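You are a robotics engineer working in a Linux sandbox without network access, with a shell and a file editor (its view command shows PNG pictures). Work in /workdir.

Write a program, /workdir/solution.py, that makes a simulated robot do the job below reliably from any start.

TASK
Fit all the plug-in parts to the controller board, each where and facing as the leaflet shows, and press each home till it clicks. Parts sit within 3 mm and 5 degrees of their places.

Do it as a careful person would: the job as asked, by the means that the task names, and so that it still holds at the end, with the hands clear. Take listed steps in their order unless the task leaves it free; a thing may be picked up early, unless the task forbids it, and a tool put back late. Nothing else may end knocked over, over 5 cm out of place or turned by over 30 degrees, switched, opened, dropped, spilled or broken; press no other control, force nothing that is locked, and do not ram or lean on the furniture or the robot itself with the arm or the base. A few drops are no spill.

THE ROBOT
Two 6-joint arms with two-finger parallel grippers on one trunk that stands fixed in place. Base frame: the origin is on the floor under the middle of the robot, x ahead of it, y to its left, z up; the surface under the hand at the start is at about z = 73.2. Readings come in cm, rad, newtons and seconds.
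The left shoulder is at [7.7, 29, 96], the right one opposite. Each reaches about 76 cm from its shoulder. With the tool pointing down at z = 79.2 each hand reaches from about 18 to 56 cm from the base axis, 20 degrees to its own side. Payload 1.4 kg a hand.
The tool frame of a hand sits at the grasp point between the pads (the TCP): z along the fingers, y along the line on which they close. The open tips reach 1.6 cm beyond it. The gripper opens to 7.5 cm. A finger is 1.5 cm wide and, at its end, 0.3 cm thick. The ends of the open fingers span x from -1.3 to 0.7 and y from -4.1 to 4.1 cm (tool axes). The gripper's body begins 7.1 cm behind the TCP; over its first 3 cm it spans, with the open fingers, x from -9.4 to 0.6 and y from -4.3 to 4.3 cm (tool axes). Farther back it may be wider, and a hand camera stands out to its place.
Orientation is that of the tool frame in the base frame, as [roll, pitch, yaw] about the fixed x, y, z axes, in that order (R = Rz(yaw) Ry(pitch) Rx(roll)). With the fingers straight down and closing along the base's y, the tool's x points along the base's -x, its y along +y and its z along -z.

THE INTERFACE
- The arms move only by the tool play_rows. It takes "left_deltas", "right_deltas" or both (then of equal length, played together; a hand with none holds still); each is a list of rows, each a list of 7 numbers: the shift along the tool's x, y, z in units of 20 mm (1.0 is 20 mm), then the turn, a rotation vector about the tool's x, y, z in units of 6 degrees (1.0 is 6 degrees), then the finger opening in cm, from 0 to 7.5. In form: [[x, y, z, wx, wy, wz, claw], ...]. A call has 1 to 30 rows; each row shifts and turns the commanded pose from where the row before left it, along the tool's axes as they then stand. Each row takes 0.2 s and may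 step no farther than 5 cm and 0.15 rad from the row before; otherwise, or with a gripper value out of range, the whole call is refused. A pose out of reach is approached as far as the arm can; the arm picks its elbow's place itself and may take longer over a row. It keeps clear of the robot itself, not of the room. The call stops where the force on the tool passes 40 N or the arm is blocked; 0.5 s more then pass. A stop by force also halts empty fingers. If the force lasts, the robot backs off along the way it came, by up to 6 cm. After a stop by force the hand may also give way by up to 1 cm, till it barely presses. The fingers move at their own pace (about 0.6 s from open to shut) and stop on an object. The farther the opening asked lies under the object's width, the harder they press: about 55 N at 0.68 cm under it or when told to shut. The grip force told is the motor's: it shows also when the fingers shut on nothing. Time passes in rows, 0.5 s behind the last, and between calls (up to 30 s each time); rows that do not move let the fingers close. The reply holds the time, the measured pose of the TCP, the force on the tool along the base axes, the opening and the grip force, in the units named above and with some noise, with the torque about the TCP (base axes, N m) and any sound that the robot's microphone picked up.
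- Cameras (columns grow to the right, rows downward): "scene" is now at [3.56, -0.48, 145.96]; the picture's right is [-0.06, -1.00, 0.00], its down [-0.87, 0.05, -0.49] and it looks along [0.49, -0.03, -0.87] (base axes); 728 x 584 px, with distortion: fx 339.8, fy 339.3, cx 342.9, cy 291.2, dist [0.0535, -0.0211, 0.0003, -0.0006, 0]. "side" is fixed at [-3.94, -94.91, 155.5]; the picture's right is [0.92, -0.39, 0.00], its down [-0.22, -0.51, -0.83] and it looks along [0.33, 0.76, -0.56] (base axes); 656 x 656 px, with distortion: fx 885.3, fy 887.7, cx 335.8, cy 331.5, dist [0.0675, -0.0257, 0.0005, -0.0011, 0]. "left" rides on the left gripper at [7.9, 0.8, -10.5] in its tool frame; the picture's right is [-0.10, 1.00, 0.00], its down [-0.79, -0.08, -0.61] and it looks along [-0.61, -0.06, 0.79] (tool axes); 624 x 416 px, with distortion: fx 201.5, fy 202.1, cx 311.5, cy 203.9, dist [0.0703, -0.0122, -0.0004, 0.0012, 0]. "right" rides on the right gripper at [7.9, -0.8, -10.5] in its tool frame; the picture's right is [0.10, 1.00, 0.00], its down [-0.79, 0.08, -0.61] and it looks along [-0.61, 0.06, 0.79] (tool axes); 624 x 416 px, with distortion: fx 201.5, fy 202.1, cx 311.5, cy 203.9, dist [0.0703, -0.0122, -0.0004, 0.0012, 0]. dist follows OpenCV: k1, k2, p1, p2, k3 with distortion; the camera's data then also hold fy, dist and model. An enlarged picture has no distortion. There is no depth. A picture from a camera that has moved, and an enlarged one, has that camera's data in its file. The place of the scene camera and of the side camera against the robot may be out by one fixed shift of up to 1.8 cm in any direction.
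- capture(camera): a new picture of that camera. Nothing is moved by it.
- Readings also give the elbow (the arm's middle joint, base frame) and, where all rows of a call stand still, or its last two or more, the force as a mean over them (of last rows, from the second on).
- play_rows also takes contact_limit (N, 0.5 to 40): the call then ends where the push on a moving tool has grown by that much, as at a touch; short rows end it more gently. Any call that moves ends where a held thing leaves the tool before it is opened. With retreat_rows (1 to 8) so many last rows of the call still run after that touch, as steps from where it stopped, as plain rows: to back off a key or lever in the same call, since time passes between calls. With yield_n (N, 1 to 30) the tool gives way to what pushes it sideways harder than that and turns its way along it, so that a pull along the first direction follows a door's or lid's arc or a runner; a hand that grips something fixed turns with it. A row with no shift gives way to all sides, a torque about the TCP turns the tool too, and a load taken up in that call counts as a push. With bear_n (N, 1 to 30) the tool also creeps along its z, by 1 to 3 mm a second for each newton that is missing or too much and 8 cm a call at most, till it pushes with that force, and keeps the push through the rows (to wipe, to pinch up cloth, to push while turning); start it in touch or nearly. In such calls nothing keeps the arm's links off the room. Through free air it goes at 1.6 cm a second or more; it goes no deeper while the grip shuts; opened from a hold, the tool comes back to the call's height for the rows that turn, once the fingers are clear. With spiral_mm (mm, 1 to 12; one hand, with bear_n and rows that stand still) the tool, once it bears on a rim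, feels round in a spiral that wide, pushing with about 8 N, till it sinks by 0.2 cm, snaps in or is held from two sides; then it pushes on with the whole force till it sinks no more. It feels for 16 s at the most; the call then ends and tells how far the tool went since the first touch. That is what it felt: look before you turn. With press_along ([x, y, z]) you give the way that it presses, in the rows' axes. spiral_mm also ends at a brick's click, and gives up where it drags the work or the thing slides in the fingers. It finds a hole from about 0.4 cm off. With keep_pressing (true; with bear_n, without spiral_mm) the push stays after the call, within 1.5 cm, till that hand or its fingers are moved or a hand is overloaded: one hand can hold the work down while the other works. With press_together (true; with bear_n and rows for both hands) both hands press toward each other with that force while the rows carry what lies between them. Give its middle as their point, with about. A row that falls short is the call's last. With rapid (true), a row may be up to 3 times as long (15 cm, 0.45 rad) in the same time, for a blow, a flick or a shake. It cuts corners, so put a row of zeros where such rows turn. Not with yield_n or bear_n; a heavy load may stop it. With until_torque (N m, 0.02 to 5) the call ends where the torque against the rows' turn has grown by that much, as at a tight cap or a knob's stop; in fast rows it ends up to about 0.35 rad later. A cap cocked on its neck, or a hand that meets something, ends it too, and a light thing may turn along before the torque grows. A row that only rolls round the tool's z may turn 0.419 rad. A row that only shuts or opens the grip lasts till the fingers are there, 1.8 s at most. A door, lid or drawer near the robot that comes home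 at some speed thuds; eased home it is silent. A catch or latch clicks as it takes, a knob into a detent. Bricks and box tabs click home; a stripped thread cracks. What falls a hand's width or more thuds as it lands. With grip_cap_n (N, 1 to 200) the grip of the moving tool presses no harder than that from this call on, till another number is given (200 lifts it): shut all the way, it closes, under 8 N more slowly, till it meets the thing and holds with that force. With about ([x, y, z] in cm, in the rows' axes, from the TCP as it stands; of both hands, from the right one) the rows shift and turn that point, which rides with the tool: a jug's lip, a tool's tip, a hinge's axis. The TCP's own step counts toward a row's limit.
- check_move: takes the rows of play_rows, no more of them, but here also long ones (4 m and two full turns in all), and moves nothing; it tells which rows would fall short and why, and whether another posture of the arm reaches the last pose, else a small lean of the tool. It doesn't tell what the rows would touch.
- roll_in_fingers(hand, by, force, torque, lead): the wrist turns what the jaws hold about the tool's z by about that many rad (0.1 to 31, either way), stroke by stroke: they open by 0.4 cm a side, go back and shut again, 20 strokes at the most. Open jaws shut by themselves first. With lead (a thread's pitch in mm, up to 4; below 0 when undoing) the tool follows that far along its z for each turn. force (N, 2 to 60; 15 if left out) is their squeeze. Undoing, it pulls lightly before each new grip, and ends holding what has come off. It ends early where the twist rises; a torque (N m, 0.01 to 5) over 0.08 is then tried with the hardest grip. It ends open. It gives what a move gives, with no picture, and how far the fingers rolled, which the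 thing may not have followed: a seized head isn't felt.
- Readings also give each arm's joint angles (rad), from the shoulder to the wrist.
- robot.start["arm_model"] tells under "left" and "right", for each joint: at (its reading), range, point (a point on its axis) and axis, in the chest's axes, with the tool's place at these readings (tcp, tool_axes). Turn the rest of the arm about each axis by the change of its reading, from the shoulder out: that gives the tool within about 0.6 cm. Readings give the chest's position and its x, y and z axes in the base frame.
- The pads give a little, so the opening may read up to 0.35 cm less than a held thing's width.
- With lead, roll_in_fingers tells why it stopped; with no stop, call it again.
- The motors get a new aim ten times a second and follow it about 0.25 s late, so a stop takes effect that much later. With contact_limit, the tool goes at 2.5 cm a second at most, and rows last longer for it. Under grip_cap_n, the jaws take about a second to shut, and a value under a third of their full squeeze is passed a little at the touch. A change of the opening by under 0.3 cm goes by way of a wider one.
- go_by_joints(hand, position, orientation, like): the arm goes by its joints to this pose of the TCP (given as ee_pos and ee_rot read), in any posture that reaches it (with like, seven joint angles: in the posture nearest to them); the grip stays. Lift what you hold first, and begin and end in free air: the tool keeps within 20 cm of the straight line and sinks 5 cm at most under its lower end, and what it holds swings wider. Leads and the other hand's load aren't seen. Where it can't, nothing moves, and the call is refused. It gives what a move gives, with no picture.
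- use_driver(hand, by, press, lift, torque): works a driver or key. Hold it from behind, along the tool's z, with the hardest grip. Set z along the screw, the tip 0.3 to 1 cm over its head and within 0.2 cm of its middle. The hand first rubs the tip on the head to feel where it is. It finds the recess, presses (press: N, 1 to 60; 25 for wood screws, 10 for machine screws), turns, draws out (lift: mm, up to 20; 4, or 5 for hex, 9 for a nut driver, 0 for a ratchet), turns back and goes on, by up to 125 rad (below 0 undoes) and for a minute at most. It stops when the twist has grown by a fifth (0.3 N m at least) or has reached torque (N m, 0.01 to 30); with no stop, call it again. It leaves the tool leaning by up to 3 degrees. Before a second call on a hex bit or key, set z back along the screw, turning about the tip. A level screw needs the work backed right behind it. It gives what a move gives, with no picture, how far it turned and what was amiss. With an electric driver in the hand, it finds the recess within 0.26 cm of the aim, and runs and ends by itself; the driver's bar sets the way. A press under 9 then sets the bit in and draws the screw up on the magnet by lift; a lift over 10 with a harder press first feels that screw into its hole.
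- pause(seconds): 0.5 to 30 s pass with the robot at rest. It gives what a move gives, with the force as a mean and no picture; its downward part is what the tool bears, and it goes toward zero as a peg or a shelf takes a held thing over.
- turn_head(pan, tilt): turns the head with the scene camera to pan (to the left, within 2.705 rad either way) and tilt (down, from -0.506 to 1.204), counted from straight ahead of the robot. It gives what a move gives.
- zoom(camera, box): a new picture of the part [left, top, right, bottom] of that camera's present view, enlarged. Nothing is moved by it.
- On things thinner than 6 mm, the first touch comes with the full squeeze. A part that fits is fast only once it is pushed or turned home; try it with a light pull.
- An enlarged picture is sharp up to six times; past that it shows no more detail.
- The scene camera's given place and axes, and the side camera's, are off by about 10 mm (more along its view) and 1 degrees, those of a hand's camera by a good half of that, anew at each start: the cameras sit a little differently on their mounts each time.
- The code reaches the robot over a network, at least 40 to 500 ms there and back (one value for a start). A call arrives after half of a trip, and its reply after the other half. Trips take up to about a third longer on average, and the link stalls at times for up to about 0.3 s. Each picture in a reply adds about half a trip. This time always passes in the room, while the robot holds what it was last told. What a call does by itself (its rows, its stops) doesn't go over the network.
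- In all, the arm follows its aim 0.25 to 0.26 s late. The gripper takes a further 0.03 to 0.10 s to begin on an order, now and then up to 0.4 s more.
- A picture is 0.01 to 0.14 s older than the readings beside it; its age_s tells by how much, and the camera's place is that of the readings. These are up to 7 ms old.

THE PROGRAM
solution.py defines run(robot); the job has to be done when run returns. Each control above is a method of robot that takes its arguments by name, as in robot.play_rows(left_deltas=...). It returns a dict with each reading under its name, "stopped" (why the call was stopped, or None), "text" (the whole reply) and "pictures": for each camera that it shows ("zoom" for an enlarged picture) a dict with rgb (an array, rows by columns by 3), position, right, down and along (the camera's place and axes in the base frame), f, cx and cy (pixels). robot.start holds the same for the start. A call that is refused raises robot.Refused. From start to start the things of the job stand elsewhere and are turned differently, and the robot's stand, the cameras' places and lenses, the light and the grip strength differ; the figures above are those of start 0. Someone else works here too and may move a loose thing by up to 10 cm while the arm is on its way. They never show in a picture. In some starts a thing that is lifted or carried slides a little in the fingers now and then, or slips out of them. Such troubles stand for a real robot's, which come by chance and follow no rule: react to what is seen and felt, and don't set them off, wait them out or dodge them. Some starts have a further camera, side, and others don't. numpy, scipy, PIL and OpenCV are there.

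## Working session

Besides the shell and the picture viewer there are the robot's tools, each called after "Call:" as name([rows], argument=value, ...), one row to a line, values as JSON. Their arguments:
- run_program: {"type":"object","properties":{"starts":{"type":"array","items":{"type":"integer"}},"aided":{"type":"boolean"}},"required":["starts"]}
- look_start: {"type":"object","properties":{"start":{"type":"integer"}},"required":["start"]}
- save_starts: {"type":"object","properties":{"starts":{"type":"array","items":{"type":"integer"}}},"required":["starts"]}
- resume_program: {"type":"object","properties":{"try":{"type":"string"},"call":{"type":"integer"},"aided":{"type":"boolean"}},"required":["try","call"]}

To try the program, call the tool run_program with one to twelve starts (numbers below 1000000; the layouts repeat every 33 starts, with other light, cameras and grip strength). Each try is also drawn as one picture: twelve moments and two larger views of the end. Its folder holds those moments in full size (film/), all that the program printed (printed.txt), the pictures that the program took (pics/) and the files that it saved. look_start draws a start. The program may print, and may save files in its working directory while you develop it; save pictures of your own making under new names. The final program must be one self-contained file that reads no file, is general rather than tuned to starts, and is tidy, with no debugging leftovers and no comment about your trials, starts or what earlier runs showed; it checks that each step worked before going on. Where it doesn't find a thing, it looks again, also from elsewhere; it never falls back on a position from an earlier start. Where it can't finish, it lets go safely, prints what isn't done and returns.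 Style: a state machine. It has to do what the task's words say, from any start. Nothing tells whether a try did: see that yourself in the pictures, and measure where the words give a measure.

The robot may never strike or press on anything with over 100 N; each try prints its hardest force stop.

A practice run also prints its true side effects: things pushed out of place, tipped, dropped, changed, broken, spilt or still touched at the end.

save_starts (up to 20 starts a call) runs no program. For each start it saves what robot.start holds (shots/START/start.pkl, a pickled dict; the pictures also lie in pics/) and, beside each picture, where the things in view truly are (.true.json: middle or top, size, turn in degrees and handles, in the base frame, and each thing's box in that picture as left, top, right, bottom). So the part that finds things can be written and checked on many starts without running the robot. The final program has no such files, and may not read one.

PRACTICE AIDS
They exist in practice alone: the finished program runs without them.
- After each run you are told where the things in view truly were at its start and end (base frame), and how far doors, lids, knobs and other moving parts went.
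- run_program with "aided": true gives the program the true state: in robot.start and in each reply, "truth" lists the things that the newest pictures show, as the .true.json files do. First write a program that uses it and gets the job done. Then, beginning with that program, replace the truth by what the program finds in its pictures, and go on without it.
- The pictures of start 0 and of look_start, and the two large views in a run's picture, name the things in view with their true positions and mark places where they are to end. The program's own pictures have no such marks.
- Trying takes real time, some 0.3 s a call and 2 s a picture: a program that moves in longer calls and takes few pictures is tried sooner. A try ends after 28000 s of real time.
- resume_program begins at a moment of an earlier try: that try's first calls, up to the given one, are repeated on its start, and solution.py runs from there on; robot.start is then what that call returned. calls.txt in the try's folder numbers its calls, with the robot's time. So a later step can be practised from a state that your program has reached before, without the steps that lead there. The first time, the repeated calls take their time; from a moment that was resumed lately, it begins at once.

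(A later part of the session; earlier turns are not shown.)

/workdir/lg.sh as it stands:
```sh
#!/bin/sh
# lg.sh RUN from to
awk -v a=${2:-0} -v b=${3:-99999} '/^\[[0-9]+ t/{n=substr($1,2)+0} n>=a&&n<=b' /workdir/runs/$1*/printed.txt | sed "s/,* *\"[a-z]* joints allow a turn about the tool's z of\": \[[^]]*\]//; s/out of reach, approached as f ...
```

```bash
cd /workdir && python view.py 033_start37 m.jpg 420 4 31 40 47 74 r31 r40 r47 r74 && ./lg.sh 033_start37 98 400 200 | grep -v 'creep\|reach \| hold \| board \|push' | head -150
```

```text
[99 t154 r124] recover green fuse
[102 t162 r127] look_around green fuse
[111 t163 r134] find_parts green fuse
[111 t163 r135] approach green fuse
   plan 22.3 l x+60+ tip[0.0, -0.11, 0.56] put [31.  6. 73.]
   #113 locate 1.04 [0.3 0.2 0.4] [0.03 0.05 0.01]
   plan 22.3 l x+60+ tip[0.0, -0.11, 0.56] put [31.  6. 73.]
[113 t172 r142] straddle green fuse
[117 t180 r144] nestle green fuse
   #126 near 0.41 dz 0.41
      tip [-0.01 -0.22 -0.04] slid [-0.55 -0.12  0.35]
   #136 near 0.42 dz 0.39
      tip [-0.26 -0.21  0.03] slid [ 0.01  0.   -0.01]
   #146 near 0.48 dz 0.72
      tip [-0.07 -0.36 -0.19] slid [-0.55 -0.12  0.38]
   #159 near 0.48 dz 0.46
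      tip [-0.08 -0.79  0.3 ] slid [ 0.38  0.08 -0.27]
TROUBLE the fingers don't get round the green fuse
[160 t222 r165] recover green fuse
[163 t230 r168] look_around green fuse
[172 t231 r177] find_parts green fuse
[172 t231 r178] approach purple driver
   plan 5.6 r x+0- tip[0.15, -0.61, 1.32] put [31.  7. 73.]
   #174 locate 1.27 [-0.1 -0.7 -0.5] [ 0.04 -0.16 -0.08]
   plan 5.9 r x+15- tip[0.15, -0.28, 1.46] put [31.  7. 73.]
[174 t242 r184] straddle purple driver
[180 t250 r187] grasp purple driver
[181 t252 r188] loosen purple driver
   stroke [ 1.36 -5.91  0.54] yaw 100 w 0.98 tq -0.32
   stroke [ 1.01 -6.37  0.59] yaw 70 w 0.99 tq 0.43
   stroke [ 1.19 -6.35  0.51] yaw 99 w 0.99 tq -0.36
   stroke [ 0.85 -6.75  0.49] yaw 70 w 0.99 tq 0.39
   stroke [ 1.   -6.71  0.53] yaw 98 w 0.99 tq -0.45
   stroke [ 0.58 -7.05  0.51] yaw 70 w 0.99 tq 0.43
   stroke [ 0.85 -7.03  0.53] yaw 98 w 0.99 tq -0.5
   stroke [-2.88 -8.44  1.68] yaw 69 w 0.98 tq 0.05
[190 t264 r197] inspect purple driver
[191 t264 r198] decide purple driver
   next 3.9 r x+15- tip[0.17, -0.22, 1.41] put [31.  7. 73.]
[191 t264 r198] put_down purple driver
[196 t273 r203] approach green fuse
   plan 27.5 l x+60+ tip[0.0, -0.11, 0.56] put [31. 14. 73.]
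   #199 locate 1.04 [-0.   0.2 -0.1] [-0.01 -0.02 -0.02]
   plan 27.5 l x+60+ tip[0.0, -0.11, 0.56] put [31. 14. 73.]
[199 t283 r210] straddle green fuse
[203 t290 r213] nestle green fuse
   #207 near 0.33 dz 0.12
TROUBLE the fingers don't get round the green fuse
[207 t293 r215] recover green fuse
[210 t301 r218] look_around green fuse
[219 t302 r225] find_parts green fuse
[219 t302 r226] approach green fuse
   plan 31.6 l x+60+ tip[0.0, -0.11, 0.56] pass > x-90- tip[0.0, -0.16, 2.34] gap 0.32 2.8 [40. -1. 92.]
   #221 locate 1.07 [ 0.3 -0.2  0.2] [-0.04 -0.15 -0.03]
   plan 31.6 l x+60+ tip[0.0, -0.11, 0.56] pass > x-90- tip[0.0, -0.16, 2.34] gap 0.32 2.8 [40. -1. 92.]
[221 t311 r233] straddle green fuse
[225 t319 r236] nestle green fuse
   #234 near 0.35 dz 0.46
      tip [-0.1  -0.23  0.02] slid [-0.55 -0.13  0.35]
   #247 near 0.42 dz 0.56
      tip [-0.09 -0.41 -0.02] slid [-0.2  -0.05  0.14]
   #255 near 0.53 dz 0.48
      tip [-0.27 -0.83  0.42] slid [ 0.1   0.02 -0.07]
   #265 near 0.48 dz 0.65
      tip [-0.27 -0.4  -0.02] slid [-0.19 -0.05  0.13]
TROUBLE the fingers don't get round the green fuse
[269 t361 r256] recover green fuse
[272 t369 r260] look_around green fuse
[281 t370 r267] find_parts green fuse
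[281 t370 r269] approach green fuse
   plan 34.1 l x+60+ tip[0.0, -0.11, 0.56] pass > x-90- tip[0.0, -0.16, 2.34] gap 0.32 2.8 [40. -1. 92.]
   #283 locate 1.07 [-0.1  0.  -0.2] [0.01 0.11 0.04]
   plan 34.1 l x+60+ tip[0.0, -0.11, 0.56] pass > x-90- tip[0.0, -0.16, 2.34] gap 0.32 2.8 [40. -1. 92.]
[283 t381 r277] straddle green fuse
[287 t389 r280] nestle green fuse
   #292 near 0.32 dz 0.12
TROUBLE the fingers don't get round the green fuse
[292 t393 r282] recover green fuse
[295 t400 r285] look_around green fuse
[304 t401 r293] find_parts green fuse
[304 t401 r297] approach blue driver
   plan 1.1 l y-15+ tip[0.12, 0.0, 1.37] fit
   #306 locate 1.39 [-1.6  1.7 -0.3] [-0.05 -0.01  0.11]
   plan 1.1 l y-15+ tip[0.12, 0.0, 1.37] fit
[306 t413 r302] straddle blue driver
[312 t420 r305] grasp blue driver
[313 t422 r305] lift blue driver
[314 t423 r306] inspect blue driver
[315 t423 r308] decide blue driver
   next 0.7 l y-15+ tip[0.14, 0.02, 1.25] fit
[315 t423 r308] align blue driver
      off [-0.45 -0.66  0.96] [-1.6  0.7  0.3] F [-4.  2.  1.] e -0.06 
[317 t430 r313] set_on blue driver
      TOUCH 0.10 [-0.06 -0.16  0.  ] [-0.  -0.4  0. ] F [ 3. -1.  5.] e -0.06 
      TOUCH 0.92 [-0.03 -0.03 -0.02] [ 0.4  0.5 -0.1] F [-2.  0.  4.] e -0.06 
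[341 t454 r330] press blue driver
   #343 play_rows STOP None HEARD snap
[347 t462 r335] verify blue driver
Fitted the blue driver (X).
[348 t462 r337] approach blue driver
   plan 5.0 l x-90- tip[0.0, -0.34, 0.36] pass > x+15- tip[0.15, -0.03, 1.74] gap 0.67 3.8 [31.  0. 85.]
   #350 locate 0.99 [-0.6  0.8 -0.7] [-0.21 -0.11 -0.32]
   plan 5.0 l x-90- tip[0.0, -0.34, 0.36] pass > x+15- tip[0.15, -0.03, 1.74] gap 0.67 3.8 [31.  0. 85.]
[350 t470 r344] straddle blue driver
[352 t476 r346] grasp blue driver
[353 t477 r347] lift blue driver
[354 t479 r348] inspect blue driver
[355 t479 r349] decide blue driver
   next 4.5 l x-90- tip[-0.02, -0.43, 0.52] pass > x+15- tip[0.15, -0.03, 1.96] gap 0.71 3.7 [31.  0. 85.]
[355 t479 r349] meet blue driver
   #358 check every row is in reach
[359 t487 r356] take blue driver
   #360 passed 0.58 [-1.2 -0.5 -0.5] [-0.17  0.34  0.19]
   #362 passed 0.81 [ 0.3 -0.6  0.3] [-0.22 -0.12  0.34]
[364 t492 r361] hand_over blue driver
[368 t501 r367] inspect blue driver
[369 t501 r368] decide blue driver
   next 1.4 r x+15- tip[0.16, -0.08, 1.94] fit
[369 t501 r368] align blue driver
      off [ 0.05 -0.25  1.06] [-1.1 -0.2 -0. ] F [-1. -1.  1.] e -0.06 
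[372 t509 r373] set_on blue driver
      TOUCH 0.46 [-0.01  0.11 -0.02] [-0.1  0.1 -0.2] F [-4. -3.  4.] e -0.10 
[382 t519 r380] press blue driver
   #384 play_rows STOP None HEARD snap
[388 t526 r384] verify blue driver
Fitted the blue driver (Y).
[389 t526 r387] approach blue driver
   plan 5.8 l y+135+ tip[-0.21, 0.0, 0.97] pass > x+15- tip[0.15, 0.22, 1.74] gap 0.64 3.2 [31.  1. 86.]
   #392 locate 1.30 [0.5 0.7 0.9] [ 0.16 -0.17 -0.08]
   plan 5.8 l y+135+ tip[-0.21, 0.0, 0.97] pass > x+15- tip[0.15, 0.22, 1.74] gap 0.64 3.2 [31.  1. 86.]
[392 t540 r394] straddle blue driver
[397 t547 r397] grasp blue driver
[398 t548 r398] lift blue driver
[399 t550 r400] inspect blue driver
[400 t550 r401] decide blue driver
   next 4.6 l y+135+ tip[-0.41, 0.01, 0.98] pass > x+15- tip[0.15, 0.22, 1.74] gap 0.58 3.1 [31.  1. 86.]
[400 t550 r401] meet blue driver
   #403 check every row is in reach
```

View /workdir/tmp/m.jpg

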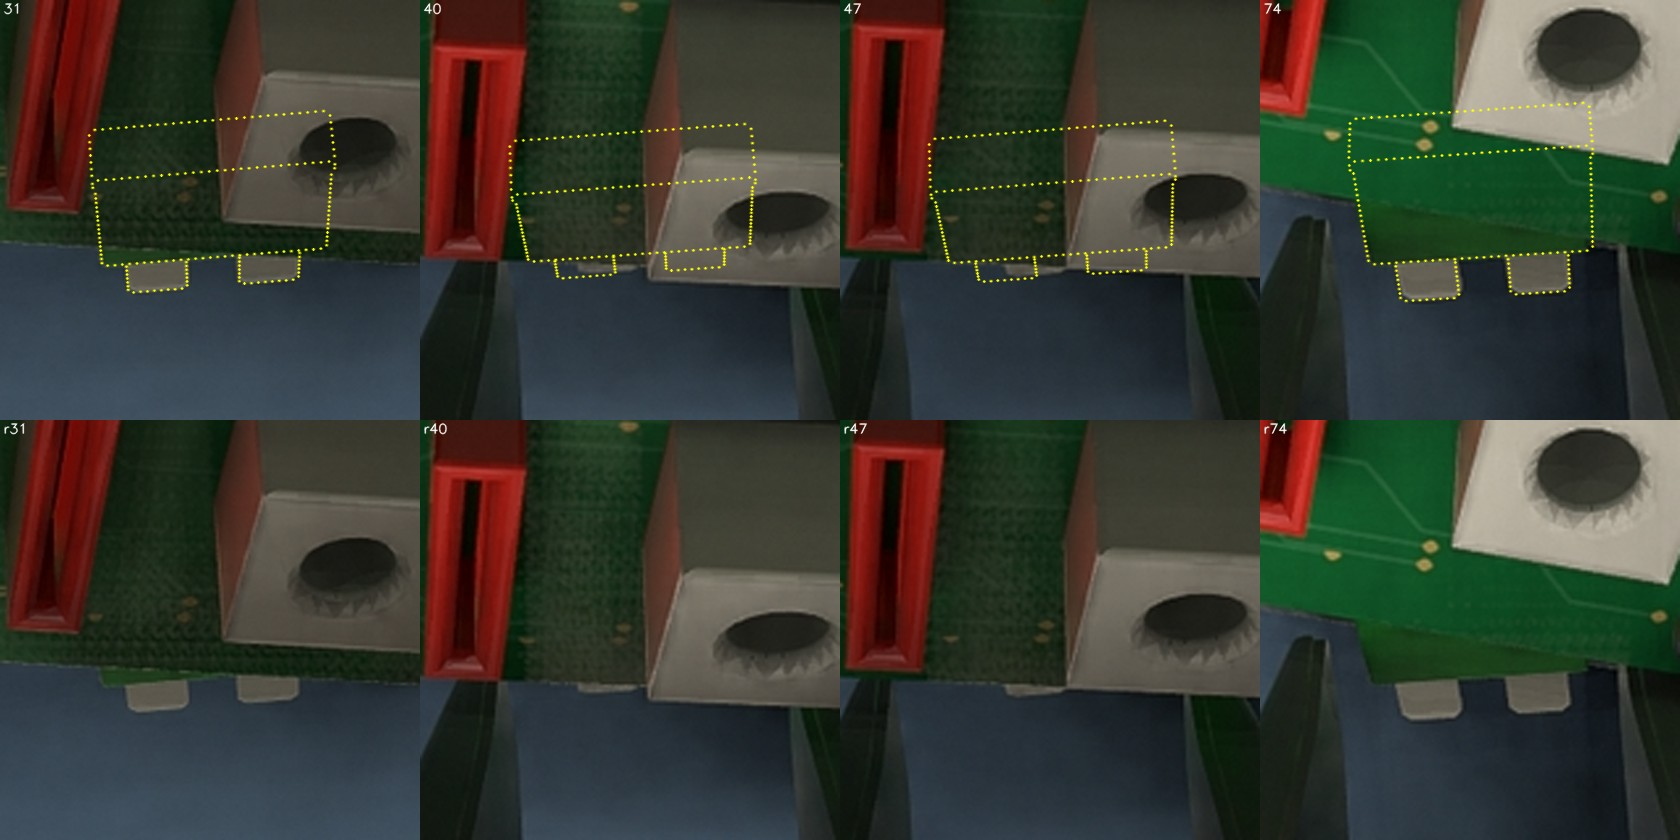

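```bash
cd /workdir && ./lg.sh 033_start37 400 9999 200 | grep -v 'creep\|reach \| hold \| board \|push\|check every' | awk '/green fuse/{f=1} f' | head -90
```

```text
[814 t1130 r813] approach green fuse
   plan 29.0 l x+60+ tip[0.0, -0.11, 0.56] pass > y+15- tip[0.03, 0.0, 1.57] gap 0.26 1.6 [38.  0. 85.]
   #816 locate 0.98 [-0.5 -0.3 -0.3] [-0.02  0.07  0.05]
   plan 16.3 l x+75+ tip[0.0, 0.02, 0.87] pass > y+15- tip[0.03, 0.0, 1.57] gap 0.26 3.0 [37.  0. 85.]
[816 t1135 r818] straddle green fuse
[820 t1143 r821] nestle green fuse
   #829 near 0.59 dz 0.77
      tip [ 0.09 -0.52  0.31] slid [-0.7  -0.11  0.79]
   #840 near 0.48 dz 0.03
      tip [ 0.  -1.2  1.5] slid [ 0.61  0.11 -0.65]
   #854 near 0.58 dz 0.12
      tip [-0.12 -0.05  0.53] slid [-0.08 -0.01  0.08]
   #867 near 0.58 dz -0.00
      tip [ 0.27 -1.25  1.29] slid [ 0.12  0.02 -0.13]
TROUBLE the fingers don't get round the green fuse
[872 t1195 r847] recover green fuse
[875 t1203 r851] look_around green fuse
[884 t1204 r860] find_parts green fuse
[884 t1204 r861] approach green fuse
   plan 18.8 l x+75+ tip[0.0, 0.02, 0.87] pass > y+15- tip[0.03, 0.0, 1.57] gap 0.26 3.0 [37.  0. 85.]
   #886 locate 1.28 [1.1 0.8 1.9] [ 0.03 -0.19 -0.15]
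   plan 29.0 l x+60+ tip[0.0, -0.11, 0.56] pass > y+15- tip[0.03, 0.0, 1.57] gap 0.26 1.6 [38.  0. 85.]
[886 t1214 r867] straddle green fuse
[891 t1222 r870] nestle green fuse
   #900 near 0.32 dz 0.12
TROUBLE the fingers don't get round the green fuse
[900 t1230 r875] recover green fuse
[903 t1237 r879] look_around green fuse
[912 t1238 r887] find_parts green fuse
[912 t1238 r888] approach green fuse
   plan 31.5 l x+60+ tip[0.0, -0.11, 0.56] pass > y+15- tip[0.03, 0.0, 1.57] gap 0.26 1.6 [38.  0. 85.]
   #914 locate 1.06 [-0.7 -0.1 -2.6] [ 0.08 -0.28  0.08]
   plan 31.5 l x+60+ tip[0.0, -0.11, 0.56] pass > y+15- tip[0.03, 0.0, 1.57] gap 0.26 1.6 [38.  0. 85.]
[914 t1247 r896] straddle green fuse
[919 t1257 r901] nestle green fuse
   #928 near 0.38 dz 0.10
      tip [-0.02 -0.17  0.43] slid [-0. -0.  0.]
[929 t1266 r906] grasp green fuse
[930 t1268 r907] lift green fuse
[931 t1269 r909] loosen green fuse
   stroke [-7.68  7.48 -0.22] yaw 123 w 1.72 tq -0.01
   stroke [-10.21  12.86   3.2 ] yaw 92 w 1.72 tq 0.03
[934 t1274 r912] inspect green fuse
[935 t1274 r913] decide green fuse
   next 15.2 l x+60+ tip[0.03, -0.25, 0.78] pass > y+0- tip[0.11, 0.0, 1.43] gap 0.07 1.5 [38.  0. 86.]
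[935 t1274 r913] meet green fuse
[939 t1284 r920] take green fuse
   #940 passed 0.81 [-0.8  0.9  0.3] [0.32 0.3  0.09]
   #942 passed 0.57 [-0.1  0.1  0.1] [-0.11  0.07  0.14]
[947 t1292 r928] hand_over green fuse
[951 t1301 r935] inspect green fuse
[952 t1301 r936] decide green fuse
   next 0.9 r y+0- tip[0.16, 0.08, 1.28] fit
[952 t1301 r936] align green fuse
      off [ 0.3  -0.04  1.84] [0.1 0.  0.1] F [-0.  1.  1.] e -0.06 
[954 t1307 r941] set_on green fuse
      TOUCH 0.14 [0.25 0.05 0.01] [ 0.3 -1.2  0.1] F [-1. -1.  5.] e -0.24 
      TOUCH 0.59 [-0.1  -0.08 -0.06] [-1.  -1.   0.4] F [-1. -1.  5.] e -0.24 
[971 t1323 r958] press green fuse
[978 t1331 r965] set_on green fuse
      TOUCH 0.23 [-0.14 -0.07 -0.01] [-0.1  0.4 -0.1] F [0. 0. 5.] e -0.22 
      TOUCH 0.21 [ 0.09  0.14 -0.03] [-0.2 -0.7  0.1] F [-2. -1.  6.] e -0.24 
      TOUCH 0.53 [-0.11 -0.05 -0.01] [ 0.5 -1.   0.2] F [-2. -0.  6.] e -0.24 
[1000 t1353 r986] press green fuse
[1007 t1360 r995] set_on green fuse
      TOUCH 0.53 [-0.07 -0.05  0.11] [-0.1 -0.1  0.2] F [-0.  0.  6.] e -0.22 
[1017 t1370 r1003] press green fuse
   #1022 play_rows STOP None HEARD snap
[1026 t1382 r1012] verify green fuse
Fitted the green fuse (30 A).
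[1027 t1382 r1013] approach bridge
   plan 10.7 r ?+45+ tip[0.01, -0.0, 2.88] drop [33. -5. 73.]
   #1029 locate 1.20 [-0.6 -1.6 -0.1] [-0.1   0.03 -0.25]
   plan 9.5 r y+0+ tip[-0.11, 0.0, 2.77] fit
[1029 t1386 r1026] straddle bridge
[1032 t1400 r1031] grasp bridge
[1033 t1402 r1033] lift bridge
[1034 t1403 r1034] inspect bridge
[1035 t1403 r1035] decide bridge
   next 3.6 r y+0+ tip[-0.09, -0.0, 2.91] fit
[1035 t1403 r1035] align bridge
      off [-0.45 -0.25  1.54] [-0.9 -0.8  0.6] F [ 9.  5. -1.] e -0.06 
[1037 t1409 r1040] set_on bridge
   #1048 play_rows STOP stopped in row 2 (right hand): the force on the tool passed its limit at 40 N (the reading HEARD None
      TOUCH 0.00 [-0.23  0.33  0.03] [-0.   0.3  0.1] F [-0.  1.  6.] e -0.08 
      TOUCH 0.91 [ 0.05  0.03 -0.07] [ 0.3  0.  -0. ] F [-6. -3.  2.] e -0.06 
[1058 t1430 r1057] press bridge
   #1060 play_rows STOP None HEARD snap
[1064 t1438 r1063] verify bridge
Fitted the bridge (posts).
```

```bash
cd /workdir && ./lg.sh 033_start46 365 472 200 | grep -v 'creep\|reach \|check every' | head -120
```

```text
[367 t561 r397] take orange plug
   #368 passed 0.49 [-0.3 -1.4  0.1] [-0.5   0.15  0.08]
   #370 passed 0.51 [ 0.1 -0.2  0.3] [-0.01 -0.05  0.01]
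[372 t566 r402] hand_over orange plug
[376 t575 r407] inspect orange plug
   #377 hold 0.40 w1.38 [-0.1  2.7 -0.1] [-0.26  0.    0.36]
[377 t575 r408] decide orange plug
   next 1.0 r y+15- tip[-0.05, -0.0, 1.88] fit
[377 t575 r408] align orange plug
   #379 hold 0.40 w1.38 [ 0.3  0.4 -0.2] [ 0.01  0.01 -0.02]
   #379 board 0.66 [-0.   0.1  0.3] [0.04 0.21 0.1 ]
      off [ 0.24 -0.03  1.26] [ 0.9 -0.4  0.1] F [-0. -1.  2.] e -0.06 
[379 t581 r413] set_on orange plug
   #389 hold 0.40 w1.38 [-0.5 -0.2  0.2] [ 0.01 -0.01 -0.02]
   #389 board 0.63 [-0.3  0.  -0. ] [-0.07  0.08  0.04]
      TOUCH 0.70 [-0.08 -0.07 -0.  ] [-0.8  0.1 -0.4] F [1. 1. 6.] e -0.02 
[389 t591 r420] press orange plug
   push -14.0 [ 1.  0. 11.] z 79.65 
   push -19.0 [ 1.  2. 18.] z 79.65 
   push -24.0 [ 1.  0. 22.] z 79.57 
   push -1.0 [-3. -2.  2.] z 79.60 
   #395 hold 0.40 w1.38 [ 0.3  0.5 -0.1] [-0.01  0.01  0.03]
   #395 board 0.67 [ 0.2 -0.1  0.2] [-0.08 -0.15 -0.1 ]
[395 t598 r424] set_on orange plug
   #405 hold 0.40 w1.38 [-0.2 -0.8  0.2] [-0.01  0.   -0.  ]
   #405 board 0.63 [-0.2 -0.  -0.1] [0.   0.05 0.01]
      TOUCH 0.00 [-0.1   0.29 -0.22] [ 0.3  0.4 -0.3] F [1. 1. 7.] e 0.02 
   #417 hold 0.40 w1.38 [ 0.1  0.4 -0.2] [ 0.02 -0.01 -0.02]
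   #417 board 0.63 [-0.2 -0.  -0. ] [0.03 0.02 0.02]
      TOUCH 0.79 [-0.07  0.02 -0.03] [0.1 0.2 0. ] F [2. 1. 6.] e 0.02 
[417 t620 r440] press orange plug
   push -14.0 [-0. -1. 11.] z 79.66 
   push -19.0 [-0. -1. 17.] z 79.63 
   push -24.0 [ 0. -1. 22.] z 79.60 
   push -1.0 [3. 3. 4.] z 79.63 
   #423 hold 0.40 w1.38 [0.1 0.3 0.1] [-0.03  0.01  0.05]
   #423 board 0.64 [-0.   0.1 -0.1] [0.12 0.05 0.07]
[423 t627 r445] set_on orange plug
   #433 hold 0.40 w1.38 [-0.1 -0.3  0. ] [ 0.03 -0.   -0.05]
   #433 board 0.63 [-0.1  0.1  0. ] [-0.02 -0.    0.02]
      TOUCH 0.40 [-0.14  0.05 -0.03] [0.2 0.6 0. ] F [1. 0. 5.] e 0.04 
[433 t638 r452] press orange plug
   push -14.0 [ 1.  0. 12.] z 79.65 
   push -19.0 [ 2.  1. 16.] z 79.66 
   push -24.0 [ 0. -0. 22.] z 79.52 
   push -1.0 [0. 1. 4.] z 79.60 
   #439 hold 0.40 w1.38 [ 0.1  0.4 -0. ] [-0.01  0.    0.03]
   #439 board 0.64 [ 0.3 -0.  -0. ] [-0.04 -0.03 -0.08]
[439 t644 r457] set_on orange plug
   #449 hold 0.40 w1.38 [-0.2 -0.4  0.1] [ 0.02 -0.01 -0.04]
   #449 board 0.63 [-0.  -0.1  0.1] [-0.08 -0.03 -0.02]
      TOUCH 0.90 [ 0.02  0.   -0.04] [ 0.   0.6 -0.1] F [-1. -0.  5.] e 0.06 
[449 t655 r463] press orange plug
   push -14.0 [ 1.  1. 12.] z 79.63 
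   push -19.0 [ 3.  1. 19.] z 79.58 
   push -24.0 [ 1. -0. 22.] z 79.54 
   push -29.0 [ 1.  0. 26.] z 79.49 
   push -1.0 [4. 2. 3.] z 79.62 
   #456 hold 0.40 w1.38 [ 0.1  0.3 -0. ] [-0.03  0.01  0.05]
   #456 board 0.66 [0.2 0.2 0.1] [0.15 0.04 0.09]
[456 t663 r469] set_on orange plug
   #463 hold 0.40 w1.38 [-0.2 -0.4  0.1] [ 0.02 -0.01 -0.04]
   #463 board 0.62 [-0.1  0.1 -0.2] [0.   0.08 0.01]
      TOUCH 0.88 [-0.04 -0.   -0.05] [-0.3  0.4 -0.1] F [2. 1. 5.] e 0.06 
[463 t670 r474] press orange plug
   push -14.0 [ 1.  0. 11.] z 79.63 
   push -19.0 [-0. -0. 16.] z 79.65 
   push -24.0 [ 1.  1. 22.] z 79.50 
   push -29.0 [ 1. -0. 27.] z 79.49 
   push -1.0 [ 1. -0.  4.] z 79.61 
TROUBLE the orange plug doesn't click
[468 t676 r478] recover orange plug
```

```bash
cd /workdir && python view.py 033_start46 m.jpg 420 4 368 370 377 449 r368 r370 r377 r449; ./lg.sh 033_start46 468 680 200 | grep -v 'creep\|reach \|check every\|push\| board' | head -120
```

```text
[468 t676 r478] recover orange plug
[474 t686 r483] look_around orange plug
[484 t691 r494] find_parts orange plug
[484 t691 r495] approach orange plug
   plan 3.9 r y+0+ tip[-0.11, 0.0, 0.87] put [28.  3. 73.]
   #486 locate 1.49 [1.9 0.9 0. ] [-0.06  0.12  0.14]
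   plan 3.9 r y+0+ tip[-0.11, 0.0, 0.87] put [28.  3. 73.]
[486 t700 r499] straddle orange plug
[492 t708 r503] grasp orange plug
[493 t710 r504] lift orange plug
[494 t712 r505] inspect orange plug
   #495 hold 0.73 w1.37 [-0.7 -0.5  0.3] [-0.13  0.   -0.04]
[495 t712 r506] decide orange plug
   next 3.6 r y+0+ tip[-0.1, -0.01, 0.85] put [28.  3. 73.]
[495 t712 r506] put_down orange plug
[500 t722 r514] approach orange plug
   plan 0.8 l y+0+ tip[-0.11, 0.0, 1.05] fit
   #503 locate 1.48 [ 0.5 -1.2  2.2] [ 0.11 -0.18 -0.04]
   plan 0.9 l y+0+ tip[0.16, 0.0, 1.05] fit
[503 t730 r518] straddle orange plug
[507 t736 r520] grasp orange plug
[508 t738 r521] lift orange plug
[509 t740 r522] inspect orange plug
   #510 hold 0.74 w1.37 [-0.2  0.3  0.1] [ 0.15 -0.03  0.03]
[510 t740 r524] decide orange plug
   next 2.0 l y+0+ tip[0.27, 0.02, 0.87] fit
[510 t740 r524] align orange plug
   #512 hold 0.60 w1.37 [-0.2  0.3  0.1] [ 0.03  0.   -0.03]
      off [-0.25 -0.07  1.61] [-0.2  0.4 -0.5] F [-0. -1.  2.] e -0.06 
[512 t744 r529] set_on orange plug
   #518 hold 0.60 w1.37 [ 0.2  0.4 -0.1] [ 0. -0.  0.]
      TOUCH 0.81 [-0.04 -0.04 -0.11] [-0.3  0.3  0.6] F [-0.  0.  5.] e -0.08 
[518 t751 r534] press orange plug
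   #521 play_rows STOP None HEARD snap
[525 t761 r540] verify orange plug
Fitted the orange plug (BED).
[526 t761 r543] approach grey plug
   plan 5.9 l x+150+ tip[0.0, 0.31, 1.02] pass > y+0- tip[0.11, 0.0, 1.55] gap 0.60 3.4 [37.  1. 86.]
   #528 locate 0.86 [-1.5  0.6  1.3] [ 0.03 -0.4   0.27]
   plan 5.9 l x+150+ tip[0.0, 0.31, 1.02] pass > y+0- tip[0.11, 0.0, 1.55] gap 0.60 3.4 [37.  1. 86.]
[528 t768 r553] straddle grey plug
[532 t778 r557] grasp grey plug
[533 t780 r558] lift grey plug
[534 t781 r560] inspect grey plug
   #535 hold 0.73 w1.00 [-0.  -1.   0.2] [ 0.1  -0.   -0.33]
[535 t781 r561] decide grey plug
   next 6.0 l x+150+ tip[-0.0, 0.77, 1.32] pass > x+15- tip[0.0, -1.07, 1.01] gap 0.46 2.9 [39.  1. 92.]
[535 t781 r561] meet grey plug
   #537 hold 0.73 w1.00 [0. 1. 0.] [-0.02 -0.    0.01]
[539 t794 r570] take grey plug
   #540 passed 0.75 [0.2 0.1 0.1] [ 0.03 -0.08  0.  ]
   #543 passed 0.83 [ 0.1  0.2 -0.1] [ 0.01 -0.05  0.03]
[545 t801 r575] hand_over grey plug
[549 t810 r581] inspect grey plug
   #550 hold 0.67 w1.02 [-0.1  5.7  0. ] [-0.04 -0.03 -0.  ]
[550 t810 r582] decide grey plug
   next 3.0 r x+15- tip[-0.03, -0.85, 0.95] fit
[550 t810 r582] align grey plug
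   #552 hold 0.67 w1.02 [ 0.   0.1 -0.1] [-0.01 -0.    0.01]
      off [ 0.15 -0.3   1.62] [-0.1 -0.8  0.8] F [1. 0. 2.] e -0.06 
[552 t817 r588] set_on grey plug
   #557 hold 0.67 w1.02 [ 0.1 -0.5 -0.1] [-0.02 -0.   -0.  ]
      TOUCH 0.06 [-0.07  0.37  0.03] [0.6 0.4 0. ] F [-0.  0.  7.] e 0.16 
   #569 hold 0.67 w1.02 [-0.1  0.3  0.1] [ 0.02  0.   -0.01]
      TOUCH 0.37 [-0.02  0.16  0.  ] [-0.1 -0.3 -0.3] F [2. 1. 6.] e 0.18 
[569 t834 r601] press grey plug
   #575 hold 0.52 w1.01 [-0.  26.2 -0.4] [0.31 0.04 0.3 ]
[575 t841 r606] set_on grey plug
   #581 hold 0.49 w1.01 [ -0.3 -37.    0.2] [-0.58  0.02 -0.48]
      TOUCH 0.00 [ 0.82 -0.19 -0.15] [33.3 -1.5  1.7] F [ 0. -0.  2.] e -0.06 
   #589 hold 0.49 w1.01 [-0.1 -0.1 -0. ] [-0.04 -0.   -0.04]
      TOUCH 0.01 [ 0.26  0.07 -0.33] [-0.5  0.3 -0.3] F [ 1. -0.  2.] e -0.06 
   #601 hold 0.49 w1.01 [ 0.1 -0.7 -0. ] [-0.04 -0.01  0.02]
      TOUCH 0.10 [ 0.15 -0.25 -0.06] [ 1.7 -0.9 -0.2] F [3. 1. 4.] e -0.62 
   #608 hold 0.49 w1.01 [-0.1  0.8  0.1] [0.07 0.   0.  ]
      TOUCH 0.51 [ 0.07  0.09 -0.06] [-0.9  0.5 -0.4] F [2. 1. 6.] e -0.66 
[608 t879 r635] press grey plug
   #614 hold 0.49 w1.01 [ 0.  -0.3 -0. ] [-0.05 -0.   -0.03]
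[614 t886 r640] set_on grey plug
   #625 hold 0.49 w1.01 [ 0.   0.3 -0. ] [0.04 0.   0.03]
      TOUCH 0.47 [-0.05  0.12 -0.1 ] [ 0.3  0.9 -0.4] F [ 1. -0.  5.] e -0.64 
[625 t897 r648] press grey plug
   #631 hold 0.49 w1.01 [ 0.  -0.2  0. ] [ 0. -0.  0.]
[631 t904 r654] set_on grey plug
   #641 hold 0.49 w1.01 [ 0.   0.1 -0. ] [-0.   -0.   -0.01]
      TOUCH 0.12 [-0.14  0.16 -0.08] [ 0.6 -0.4  0.1] F [2. 1. 5.] e -0.64 
   #653 hold 0.49 w1.01 [-0.  -0.1 -0. ] [0.04 0.   0.03]
      TOUCH 0.39 [ 0.03  0.14 -0.11] [ 0.2  0.8 -0.4] F [1. 2. 4.] e -0.66 
[653 t927 r672] press grey plug
   #659 hold 0.49 w1.01 [-0. -0.  0.] [ 0. -0.  0.]
[659 t933 r678] set_on grey plug
   #665 hold 0.49 w1.01 [0. 0. 0.] [0.03 0.   0.03]
      TOUCH 0.51 [ 0.1  -0.02 -0.14] [-0.3 -0.4 -0.1] F [2. 2. 6.] e -0.66 
[665 t940 r683] press grey plug
TROUBLE the grey plug doesn't click
[670 t946 r687] recover grey plug
[676 t956 r693] look_around grey plug
```

View /workdir/tmp/m.jpg

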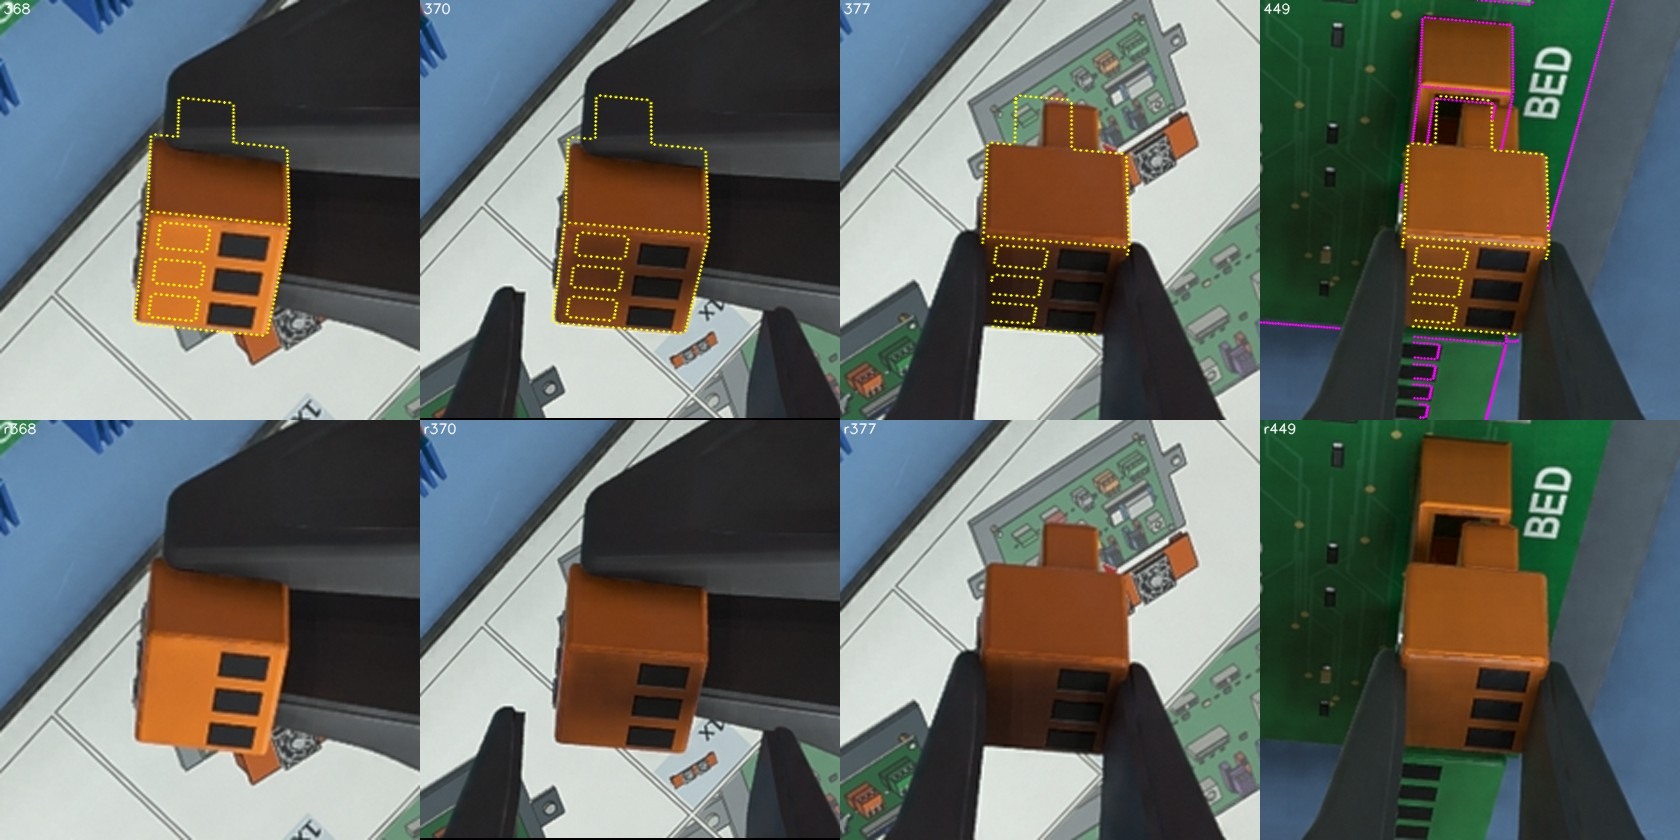

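```bash
cd /workdir && cat src/vision.py
```

```text
from geom import *

# ---------------------------------------------------------------- box models and their fit to pictures

# Material: colour (RGB) of an upper face in ordinary light, darkest and brightest share of it that is to be expected.
MATERIALS = {
    "blue": ((32, 66, 142), 0.3, 1.6), "purple": ((82, 44, 130), 0.3, 1.6),
    "red": ((190, 50, 46), 0.28, 1.4), "yellow": ((214, 175, 45), 0.3, 1.35),
    "orange": ((222, 123, 50), 0.3, 1.35), "green": ((60, 148, 80), 0.26, 1.5),
    "grey": ((146, 149, 159), 0.3, 1.4), "white": ((205, 205, 206), 0.3, 1.4),
    "black": ((44, 44, 48), 0.2, 1.9), "gold": ((105, 90, 48), 0.25, 2.0),
    "silver": ((160, 160, 164), 0.3, 1.7), "pcb": ((42, 110, 65), 0.35, 1.6),
    "steel": ((84, 92, 103), 0.35, 1.6), "pink": ((189, 137, 151), 0.35, 1.3),
}
MATERIAL_INDEX = {name: i for i, name in enumerate(MATERIALS)}
COLOURS = np.array([m[0] for m in MATERIALS.values()], np.float32)
SHADES = np.array([m[1:] for m in MATERIALS.values()], np.float32)
GREY = np.full(3, 1 / 3, np.float32)
CORNERS = np.array([(i, j, k) for i in (0, 1) for j in (0, 1) for k in (0, 1)], float)


def tint_misfit(rgb, colour, shade, sheen=0.38):
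    """How far colours are from what a colour can look like in shade or with some sheen; 1 is doubtful."""
    level, own_level = rgb @ GREY, colour @ GREY + 1e-3
    tint, own_tint = rgb - level[..., None], colour - own_level[..., None]
    plain = level / own_level
    by_tint = dot(tint, own_tint) / (dot(own_tint, own_tint) + 1e-3)
    rest = tint - np.clip(by_tint, (1 - sheen) * plain, 1.2 * plain)[..., None] * own_tint
    off_level = np.log((plain + 0.02) / np.clip(plain + 0.02, shade[..., 0], shade[..., 1])) / 0.25
    return np.sqrt(dot(rest, rest) / (0.13 * level + 5.0) ** 2 + off_level ** 2)


def colour_misfit(rgb, material):
    return tint_misfit(rgb, COLOURS[material], SHADES[material])


class Picture:
    """An undistorted picture with its camera's told pose T."""

    def __init__(self, rgb, f, cx, cy, T):
        self.rgb, self.f, self.c, self.T = rgb, f, np.array([cx, cy], float), T
        self.size = np.array(rgb.shape[1::-1])
        self.blockers = []
        self.balance(1.0)

    def balance(self, gains):
        self.image = cv2.GaussianBlur(self.rgb * np.float32(gains), (0, 0), 0.7)
        self.backdrop = None

    @classmethod
    def of(cls, p):
        axes = Rotation.from_matrix(np.column_stack([p["right"], p["down"], p["along"]])).as_matrix()
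        return cls(np.ascontiguousarray(p["rgb"]), p["f"], p["cx"], p["cy"], pose(axes, p["position"]))

    def project(self, P):
        return self.c + self.f * P[..., :2] / np.maximum(P[..., 2:], 0.5)

    def rays(self, uv):
        return np.concatenate([(uv - self.c) / self.f, np.ones(uv.shape[:-1] + (1,))], -1)

    def inside(self, uv, margin=0.0):
        return np.all((uv >= margin) & (uv <= self.size - 1 - margin), axis=-1)

    def sample(self, uv):
        flat = uv.reshape(len(uv), -1, 2).astype(np.float32)
        got = cv2.remap(self.image, flat, None, cv2.INTER_LINEAR, borderMode=cv2.BORDER_REPLICATE)
        return got.reshape(uv.shape[:-1] + (3,))

    def hidden(self, P):
        """Which points (camera frame) lie behind one of the blockers."""
        out = np.zeros(len(P), bool)
        for blocker, C in self.blockers:
            out |= blocker.depths(C, P / P[:, 2:]) < P[:, 2] - 0.06
        return out


class Model:
    """A rigid thing of boxes: (x0, x1, y0, y1, z0, z1, material[, weight of its edges])."""

    def __init__(self, boxes):
        self.boxes = boxes
        spans = np.array([b[:6] for b in boxes], float).reshape(-1, 3, 2)
        self.lo, self.hi = spans.min(2), spans.max(2)
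        self.material = np.array([MATERIAL_INDEX[b[6]] for b in boxes])
        self.weight = np.array([b[7] if len(b) > 7 else 1.0 for b in boxes])
        self.low, self.high = self.lo.min(0), self.hi.max(0)
        self.centre = (self.low + self.high) / 2
        self.radius = np.linalg.norm(self.high - self.low) / 2
        self.corners = (self.lo[:, None] + CORNERS * (self.hi - self.lo)[:, None]).reshape(-1, 3)
        self.outline = self.low + CORNERS * (self.high - self.low)
        self.sampled = {}

    def cast(self, C, rays):
        """Depth, box and face (0..5) that each camera ray meets first; C is the model's pose in the camera."""
        if len(rays) > 8000:
            return tuple(map(np.concatenate, zip(self.cast(C, rays[:8000]), self.cast(C, rays[8000:]))))
        origin = inv(C)[:3, 3].astype(np.float32)
        d = (rays @ C[:3, :3]).astype(np.float32)
        step = 1 / np.where(np.abs(d) < 1e-7, np.float32(1e-7), d)
        lo, hi = self.lo.astype(np.float32) - origin, self.hi.astype(np.float32) - origin
        near, far, entries = None, None, []
        for k in range(3):
            a, b = step[:, k, None] * lo[:, k], step[:, k, None] * hi[:, k]
            entries.append(np.minimum(a, b))
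            near = entries[k] if k == 0 else np.maximum(near, entries[k])
            far = np.maximum(a, b) if k == 0 else np.minimum(far, np.maximum(a, b))
        near = np.where((near < far) & (near > 0), near, np.inf)
        box = near.argmin(1)
        rows = np.arange(len(d))
        depth = near[rows, box]
        axis = np.argmax([e[rows, box] for e in entries], axis=0)
        return depth, np.where(np.isfinite(depth), box, -1), 2 * axis + (d[rows, axis] < 0)

    def depths(self, C, rays):
        return self.cast(C, rays)[0]

    def edge_points(self, spacing):
        """Points along all box edges: box, place in the box (0..1 each way) and the edge's axis."""
        key = round(2 * math.log2(spacing))
        if key not in self.sampled:
            box, place, axis = [], [], []
            for i in np.flatnonzero(self.weight > 0):
                for a in range(3):
                    n = int((self.hi[i, a] - self.lo[i, a]) / 2 ** (key / 2) + 0.3)
                    if n:
                        p = np.repeat(CORNERS[CORNERS[:, a] == 0], n, axis=0)
                        p[:, a] = np.tile((np.arange(n) + 0.75) / (n + 0.5), 4)
                        box.append(np.full(4 * n, i))
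                        place.append(p)
                        axis.append(np.full(4 * n, a))
            self.sampled[key] = tuple(np.concatenate(x) for x in (box, place, axis))
        return self.sampled[key]

    def points(self, box, place):
        return self.lo[box] + place * (self.hi[box] - self.lo[box])


class Edges:
    """The points of a model's edges that a picture should show, with the materials on their two sides."""

    def __init__(self, model, picture, C, pixels=5.0):
        distance = max(apply(C, model.centre)[2], 5.0)
        box, place, axis = model.edge_points(pixels * distance / picture.f)
        P = model.points(box, place)
        eye = inv(C)[:3, 3]
        facing = np.where(place == 0, eye < P, np.where(place == 1, eye > P, False)).any(1)
        Q = apply(C, P)
        keep = facing & (Q[:, 2] > 3) & picture.inside(picture.project(Q), 4)
        keep[keep] = ~picture.hidden(Q[keep])
        box, place, axis, P, Q = box[keep], place[keep], axis[keep], P[keep], Q[keep]
        uv = picture.project(Q)
        normal = edge_normals(picture, C, Q, axis)
        (da, ba, fa), (db, bb, fb) = (model.cast(C, picture.rays(uv + s * normal * 0.0015 * picture.f / distance))
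                                      for s in (-1, 1))
        ma, mb = np.where(ba >= 0, model.material[ba], -1), np.where(bb >= 0, model.material[bb], -1)
        seen = np.abs(np.minimum(da, db) - Q[:, 2]) < 0.025
        seen &= (ma != mb) | (fa != fb)
        seen &= np.abs((C[:3, :3].T[axis] * Q).sum(1)) < 0.97 * np.linalg.norm(Q, axis=1)
        self.box, self.place, self.axis, self.P = box[seen], place[seen], axis[seen], P[seen]
        self.sides = np.column_stack([ma, mb])[seen]
        self.faces = np.column_stack([fa, fb])[seen]
        self.weight = model.weight[self.box] * np.where(ma == mb, 0.5, 1.0)[seen]

    def search(self, picture, C, reach):
        """Where each point's edge lies in the picture: pixels, normals and how clear the find is (0..1)."""
        Q = apply(C, self.P)
        uv, normal = picture.project(Q), edge_normals(picture, C, Q, self.axis)
        n = int(math.ceil(reach)) + 1
        steps = np.arange(-n - 2, n + 3, dtype=np.float32)
        line = uv[:, None] + steps[:, None] * normal[:, None]
        along = 1.2 * normal[:, None, ::-1] * (1, -1)
        rgb = (picture.sample(line) + picture.sample(line + along) + picture.sample(line - along)) / 3
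        slope = np.linalg.norm(rgb[:, 3:-1] - rgb[:, 1:-3], axis=2)
        score = slope / (slope + 0.1 * rgb[:, 2:-2].mean(2) + 8.0)
        for side, colours in enumerate((rgb[:, :-4], rgb[:, 4:])):
            material = self.sides[:, side, None]
            fits = 1 / (1 + (colour_misfit(colours, np.maximum(material, 0)) / 1.5) ** 2)
            score *= np.where(material >= 0, 0.1 + 0.9 * fits, 0.8)
        expected = COLOURS[self.sides[:, 1]] - COLOURS[self.sides[:, 0]]
        known = (self.sides >= 0).all(1) & (self.sides[:, 0] != self.sides[:, 1])
        against = np.einsum("ksc,kc->ks", rgb[:, 3:-1] - rgb[:, 1:-3], expected) < 0
        score = np.where(known[:, None] & against, 0.4 * score, score)[:, 1:-1]
        peak = (slope[:, 1:-1] >= slope[:, :-2]) & (slope[:, 1:-1] > slope[:, 2:])
        offsets = steps[3:-3]
        best = np.argmax(score * peak * np.exp(-0.7 * (offsets / reach) ** 2), axis=1)
        rows = np.arange(len(uv))
        a, b, c = (slope[rows, best + k] for k in range(3))
        shift = offsets[best] + np.clip(0.5 * (a - c) / np.minimum(a - 2 * b + c, -1e-6), -0.5, 0.5)
        return uv + shift[:, None] * normal, normal, (score * peak)[rows, best]


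def edge_normals(picture, C, Q, axis):
    t = picture.project(Q + 0.01 * C[:3, :3].T[axis]) - picture.project(Q)
    t /= np.linalg.norm(t, axis=1, keepdims=True) + 1e-12
    return t[:, ::-1] * (1, -1)


def edge_system(picture, Q, found, normal, pivot):
    """Pixel misses along the normals, and their change with a turn about the pivot and a shift (camera axes)."""
    miss = ((found - picture.project(Q)) * normal).sum(1)
    g = np.column_stack([normal, -(normal * Q[:, :2]).sum(1) / Q[:, 2]]) * (picture.f / Q[:, 2:])
    return miss, np.hstack([np.cross(Q - pivot, g), g])


class Fit:
    """A fitted pose T, its information matrix (turn about the model's centre, shift) and the share of edges met."""

    def __init__(self, T, information, support, count):
        self.T, self.information, self.support, self.count = T, information, support, count


def fit(model, views, T, reaches=(8, 5, 3, 2, 2), prior=None, pixels=5.0):
    """Fit the pose T of a model to views: (picture, its camera's pose). prior is (pose, information matrix)."""
    views = [(picture, inv(camera)) for picture, camera in views]
    H, support, count, edges, placed = np.zeros((6, 6)), 0.0, 0, None, None
    for reach in reaches:
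        if placed is None or angle_between(placed, T) > 0.04 or np.linalg.norm(placed[:3, 3] - T[:3, 3]) > 0.25:
            edges, placed = [Edges(model, picture, V @ T, pixels) for picture, V in views], T
        used = [(picture, V, e, e.search(picture, V @ T, reach)) for (picture, V), e in zip(views, edges) if len(e.P)]
        count = sum(len(e.P) for e in edges)
        if count < 8:
            return Fit(T, np.zeros((6, 6)), 0.0, count)
        for scale in (reach * 0.6, reach * 0.35, reach * 0.25):
            centre = apply(T, model.centre)
            H, b, met, total = np.zeros((6, 6)), np.zeros(6), 0.0, 0.0
            for picture, V, e, (found, normal, clear) in used:
                miss, J = edge_system(picture, apply(V @ T, e.P), found, normal, apply(V, centre))
                J = np.hstack([J[:, :3] @ V[:3, :3], J[:, 3:] @ V[:3, :3]])
                w = e.weight * clear / (1 + (miss / max(scale, 0.6)) ** 2) ** 2
                H += J.T @ (J * w[:, None]) * 0.5
                b += J.T @ (miss * w) * 0.5
                met += np.sum(e.weight * np.minimum(clear / 0.3, 1) / (1 + (miss / 1.2) ** 4))
                total += e.weight.sum()
            support = met / total
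            A = H + np.diag([3.0, 3.0, 3.0, 1.0, 1.0, 1.0])
            if prior is not None:
                A = A + prior[1]
                b = b + prior[1] @ pose_error(prior[0], T, model.centre)
            step = np.linalg.solve(A, b)
            T = shifted(turned(T, step[:3], centre), step[3:])
    return Fit(T, H, support, count)


def pose_error(goal, T, point):
    """The turn about a point of T's own and the shift of that point that take T to the goal."""
    return np.concatenate([rotvec(goal[:3, :3] @ T[:3, :3].T), apply(goal, point) - apply(T, point)])


def information(turn, shift):
    return np.diag(1 / np.concatenate([np.broadcast_to(turn, 3), np.broadcast_to(shift, 3)]) ** 2)


def best_shift(model, picture, C, radius, pixels=5.0):
    """C turned about the camera so that the model's edges meet the picture's best, within radius pixels."""
    e = Edges(model, picture, C, pixels)
    if len(e.P) < 8:
        return C
    Q = apply(C, e.P)
    uv, normal = picture.project(Q), edge_normals(picture, C, Q, e.axis)
    shrink = 2 if radius > 12 else 1
    lo = np.maximum(uv.min(0) - radius - 6, 0).astype(int)
    hi = np.minimum(uv.max(0) + radius + 7, picture.size).astype(int)
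    image = cv2.GaussianBlur(picture.image[lo[1]:hi[1], lo[0]:hi[0]], (0, 0), 0.5 * shrink)[::shrink, ::shrink]
    gx, gy = (cv2.Sobel(image, cv2.CV_32F, 1 - k, k) / 4 for k in (0, 1))
    floor = 0.12 * image.mean(2) + 10
    r = int(radius / shrink)
    pad = r + 3
    maps = []
    for k in range(8):
        g = np.linalg.norm(gx * math.cos(k * math.pi / 8) + gy * math.sin(k * math.pi / 8), axis=2)
        full = np.sqrt((gx ** 2 + gy ** 2).sum(2)) + 1e-3
        maps.append(np.pad(cv2.blur(g / (g + floor) * (g / full) ** 3, (2, 2)), pad))
    likely = {m: np.pad(0.15 + 0.85 / (1 + (colour_misfit(image, m) / 1.5) ** 2), pad)
              for m in np.unique(e.sides[e.sides >= 0])}
    total = np.zeros((2 * r + 1, 2 * r + 1), np.float32)
    direction = np.round(np.arctan2(normal[:, 1], normal[:, 0]) / (math.pi / 8)).astype(int) % 8

    def window(a, p):
        x, y = np.round((p - lo) / shrink).astype(int) + 3
        return a[y:y + 2 * r + 1, x:x + 2 * r + 1]

    for i in np.linspace(0, len(uv) - 1, min(len(uv), 700)).astype(int):
        s = e.weight[i] * window(maps[direction[i]], uv[i])
        for side, sign in enumerate((-1, 1)):
            if e.sides[i, side] >= 0:
                s = s * window(likely[e.sides[i, side]], uv[i] + 2.5 * sign * normal[i])
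        total += s
    y, x = np.unravel_index(np.argmax(total), total.shape)
    middle = uv.mean(0)
    a, b = (unit(picture.rays(p)) for p in (middle, middle + shrink * np.array([x - r, y - r])))
    return turned(C, np.cross(a, b), np.zeros(3))


def find_near(model, picture, C, radius, turns=(0.0,), prior=None, pixels=5.0):
    """The best fit around a roughly known pose C in the camera, tried at several turns about the line of sight."""
    best = None
    for angle in turns:
        centre = apply(C, model.centre)
        start = best_shift(model, picture, turned(C, angle * unit(centre), centre), radius, pixels)
        first = min(12.0, max(3.0, 0.06 * model.radius * picture.f / centre[2]))
        got = fit(model, [(picture, np.eye(4))], start, (first, 0.7 * first, 0.5 * first, 2.5, 2, 2),
                  None if prior is None else (start, prior), pixels)
        if best is None or got.support > best.support:
            best = got
    return best
```

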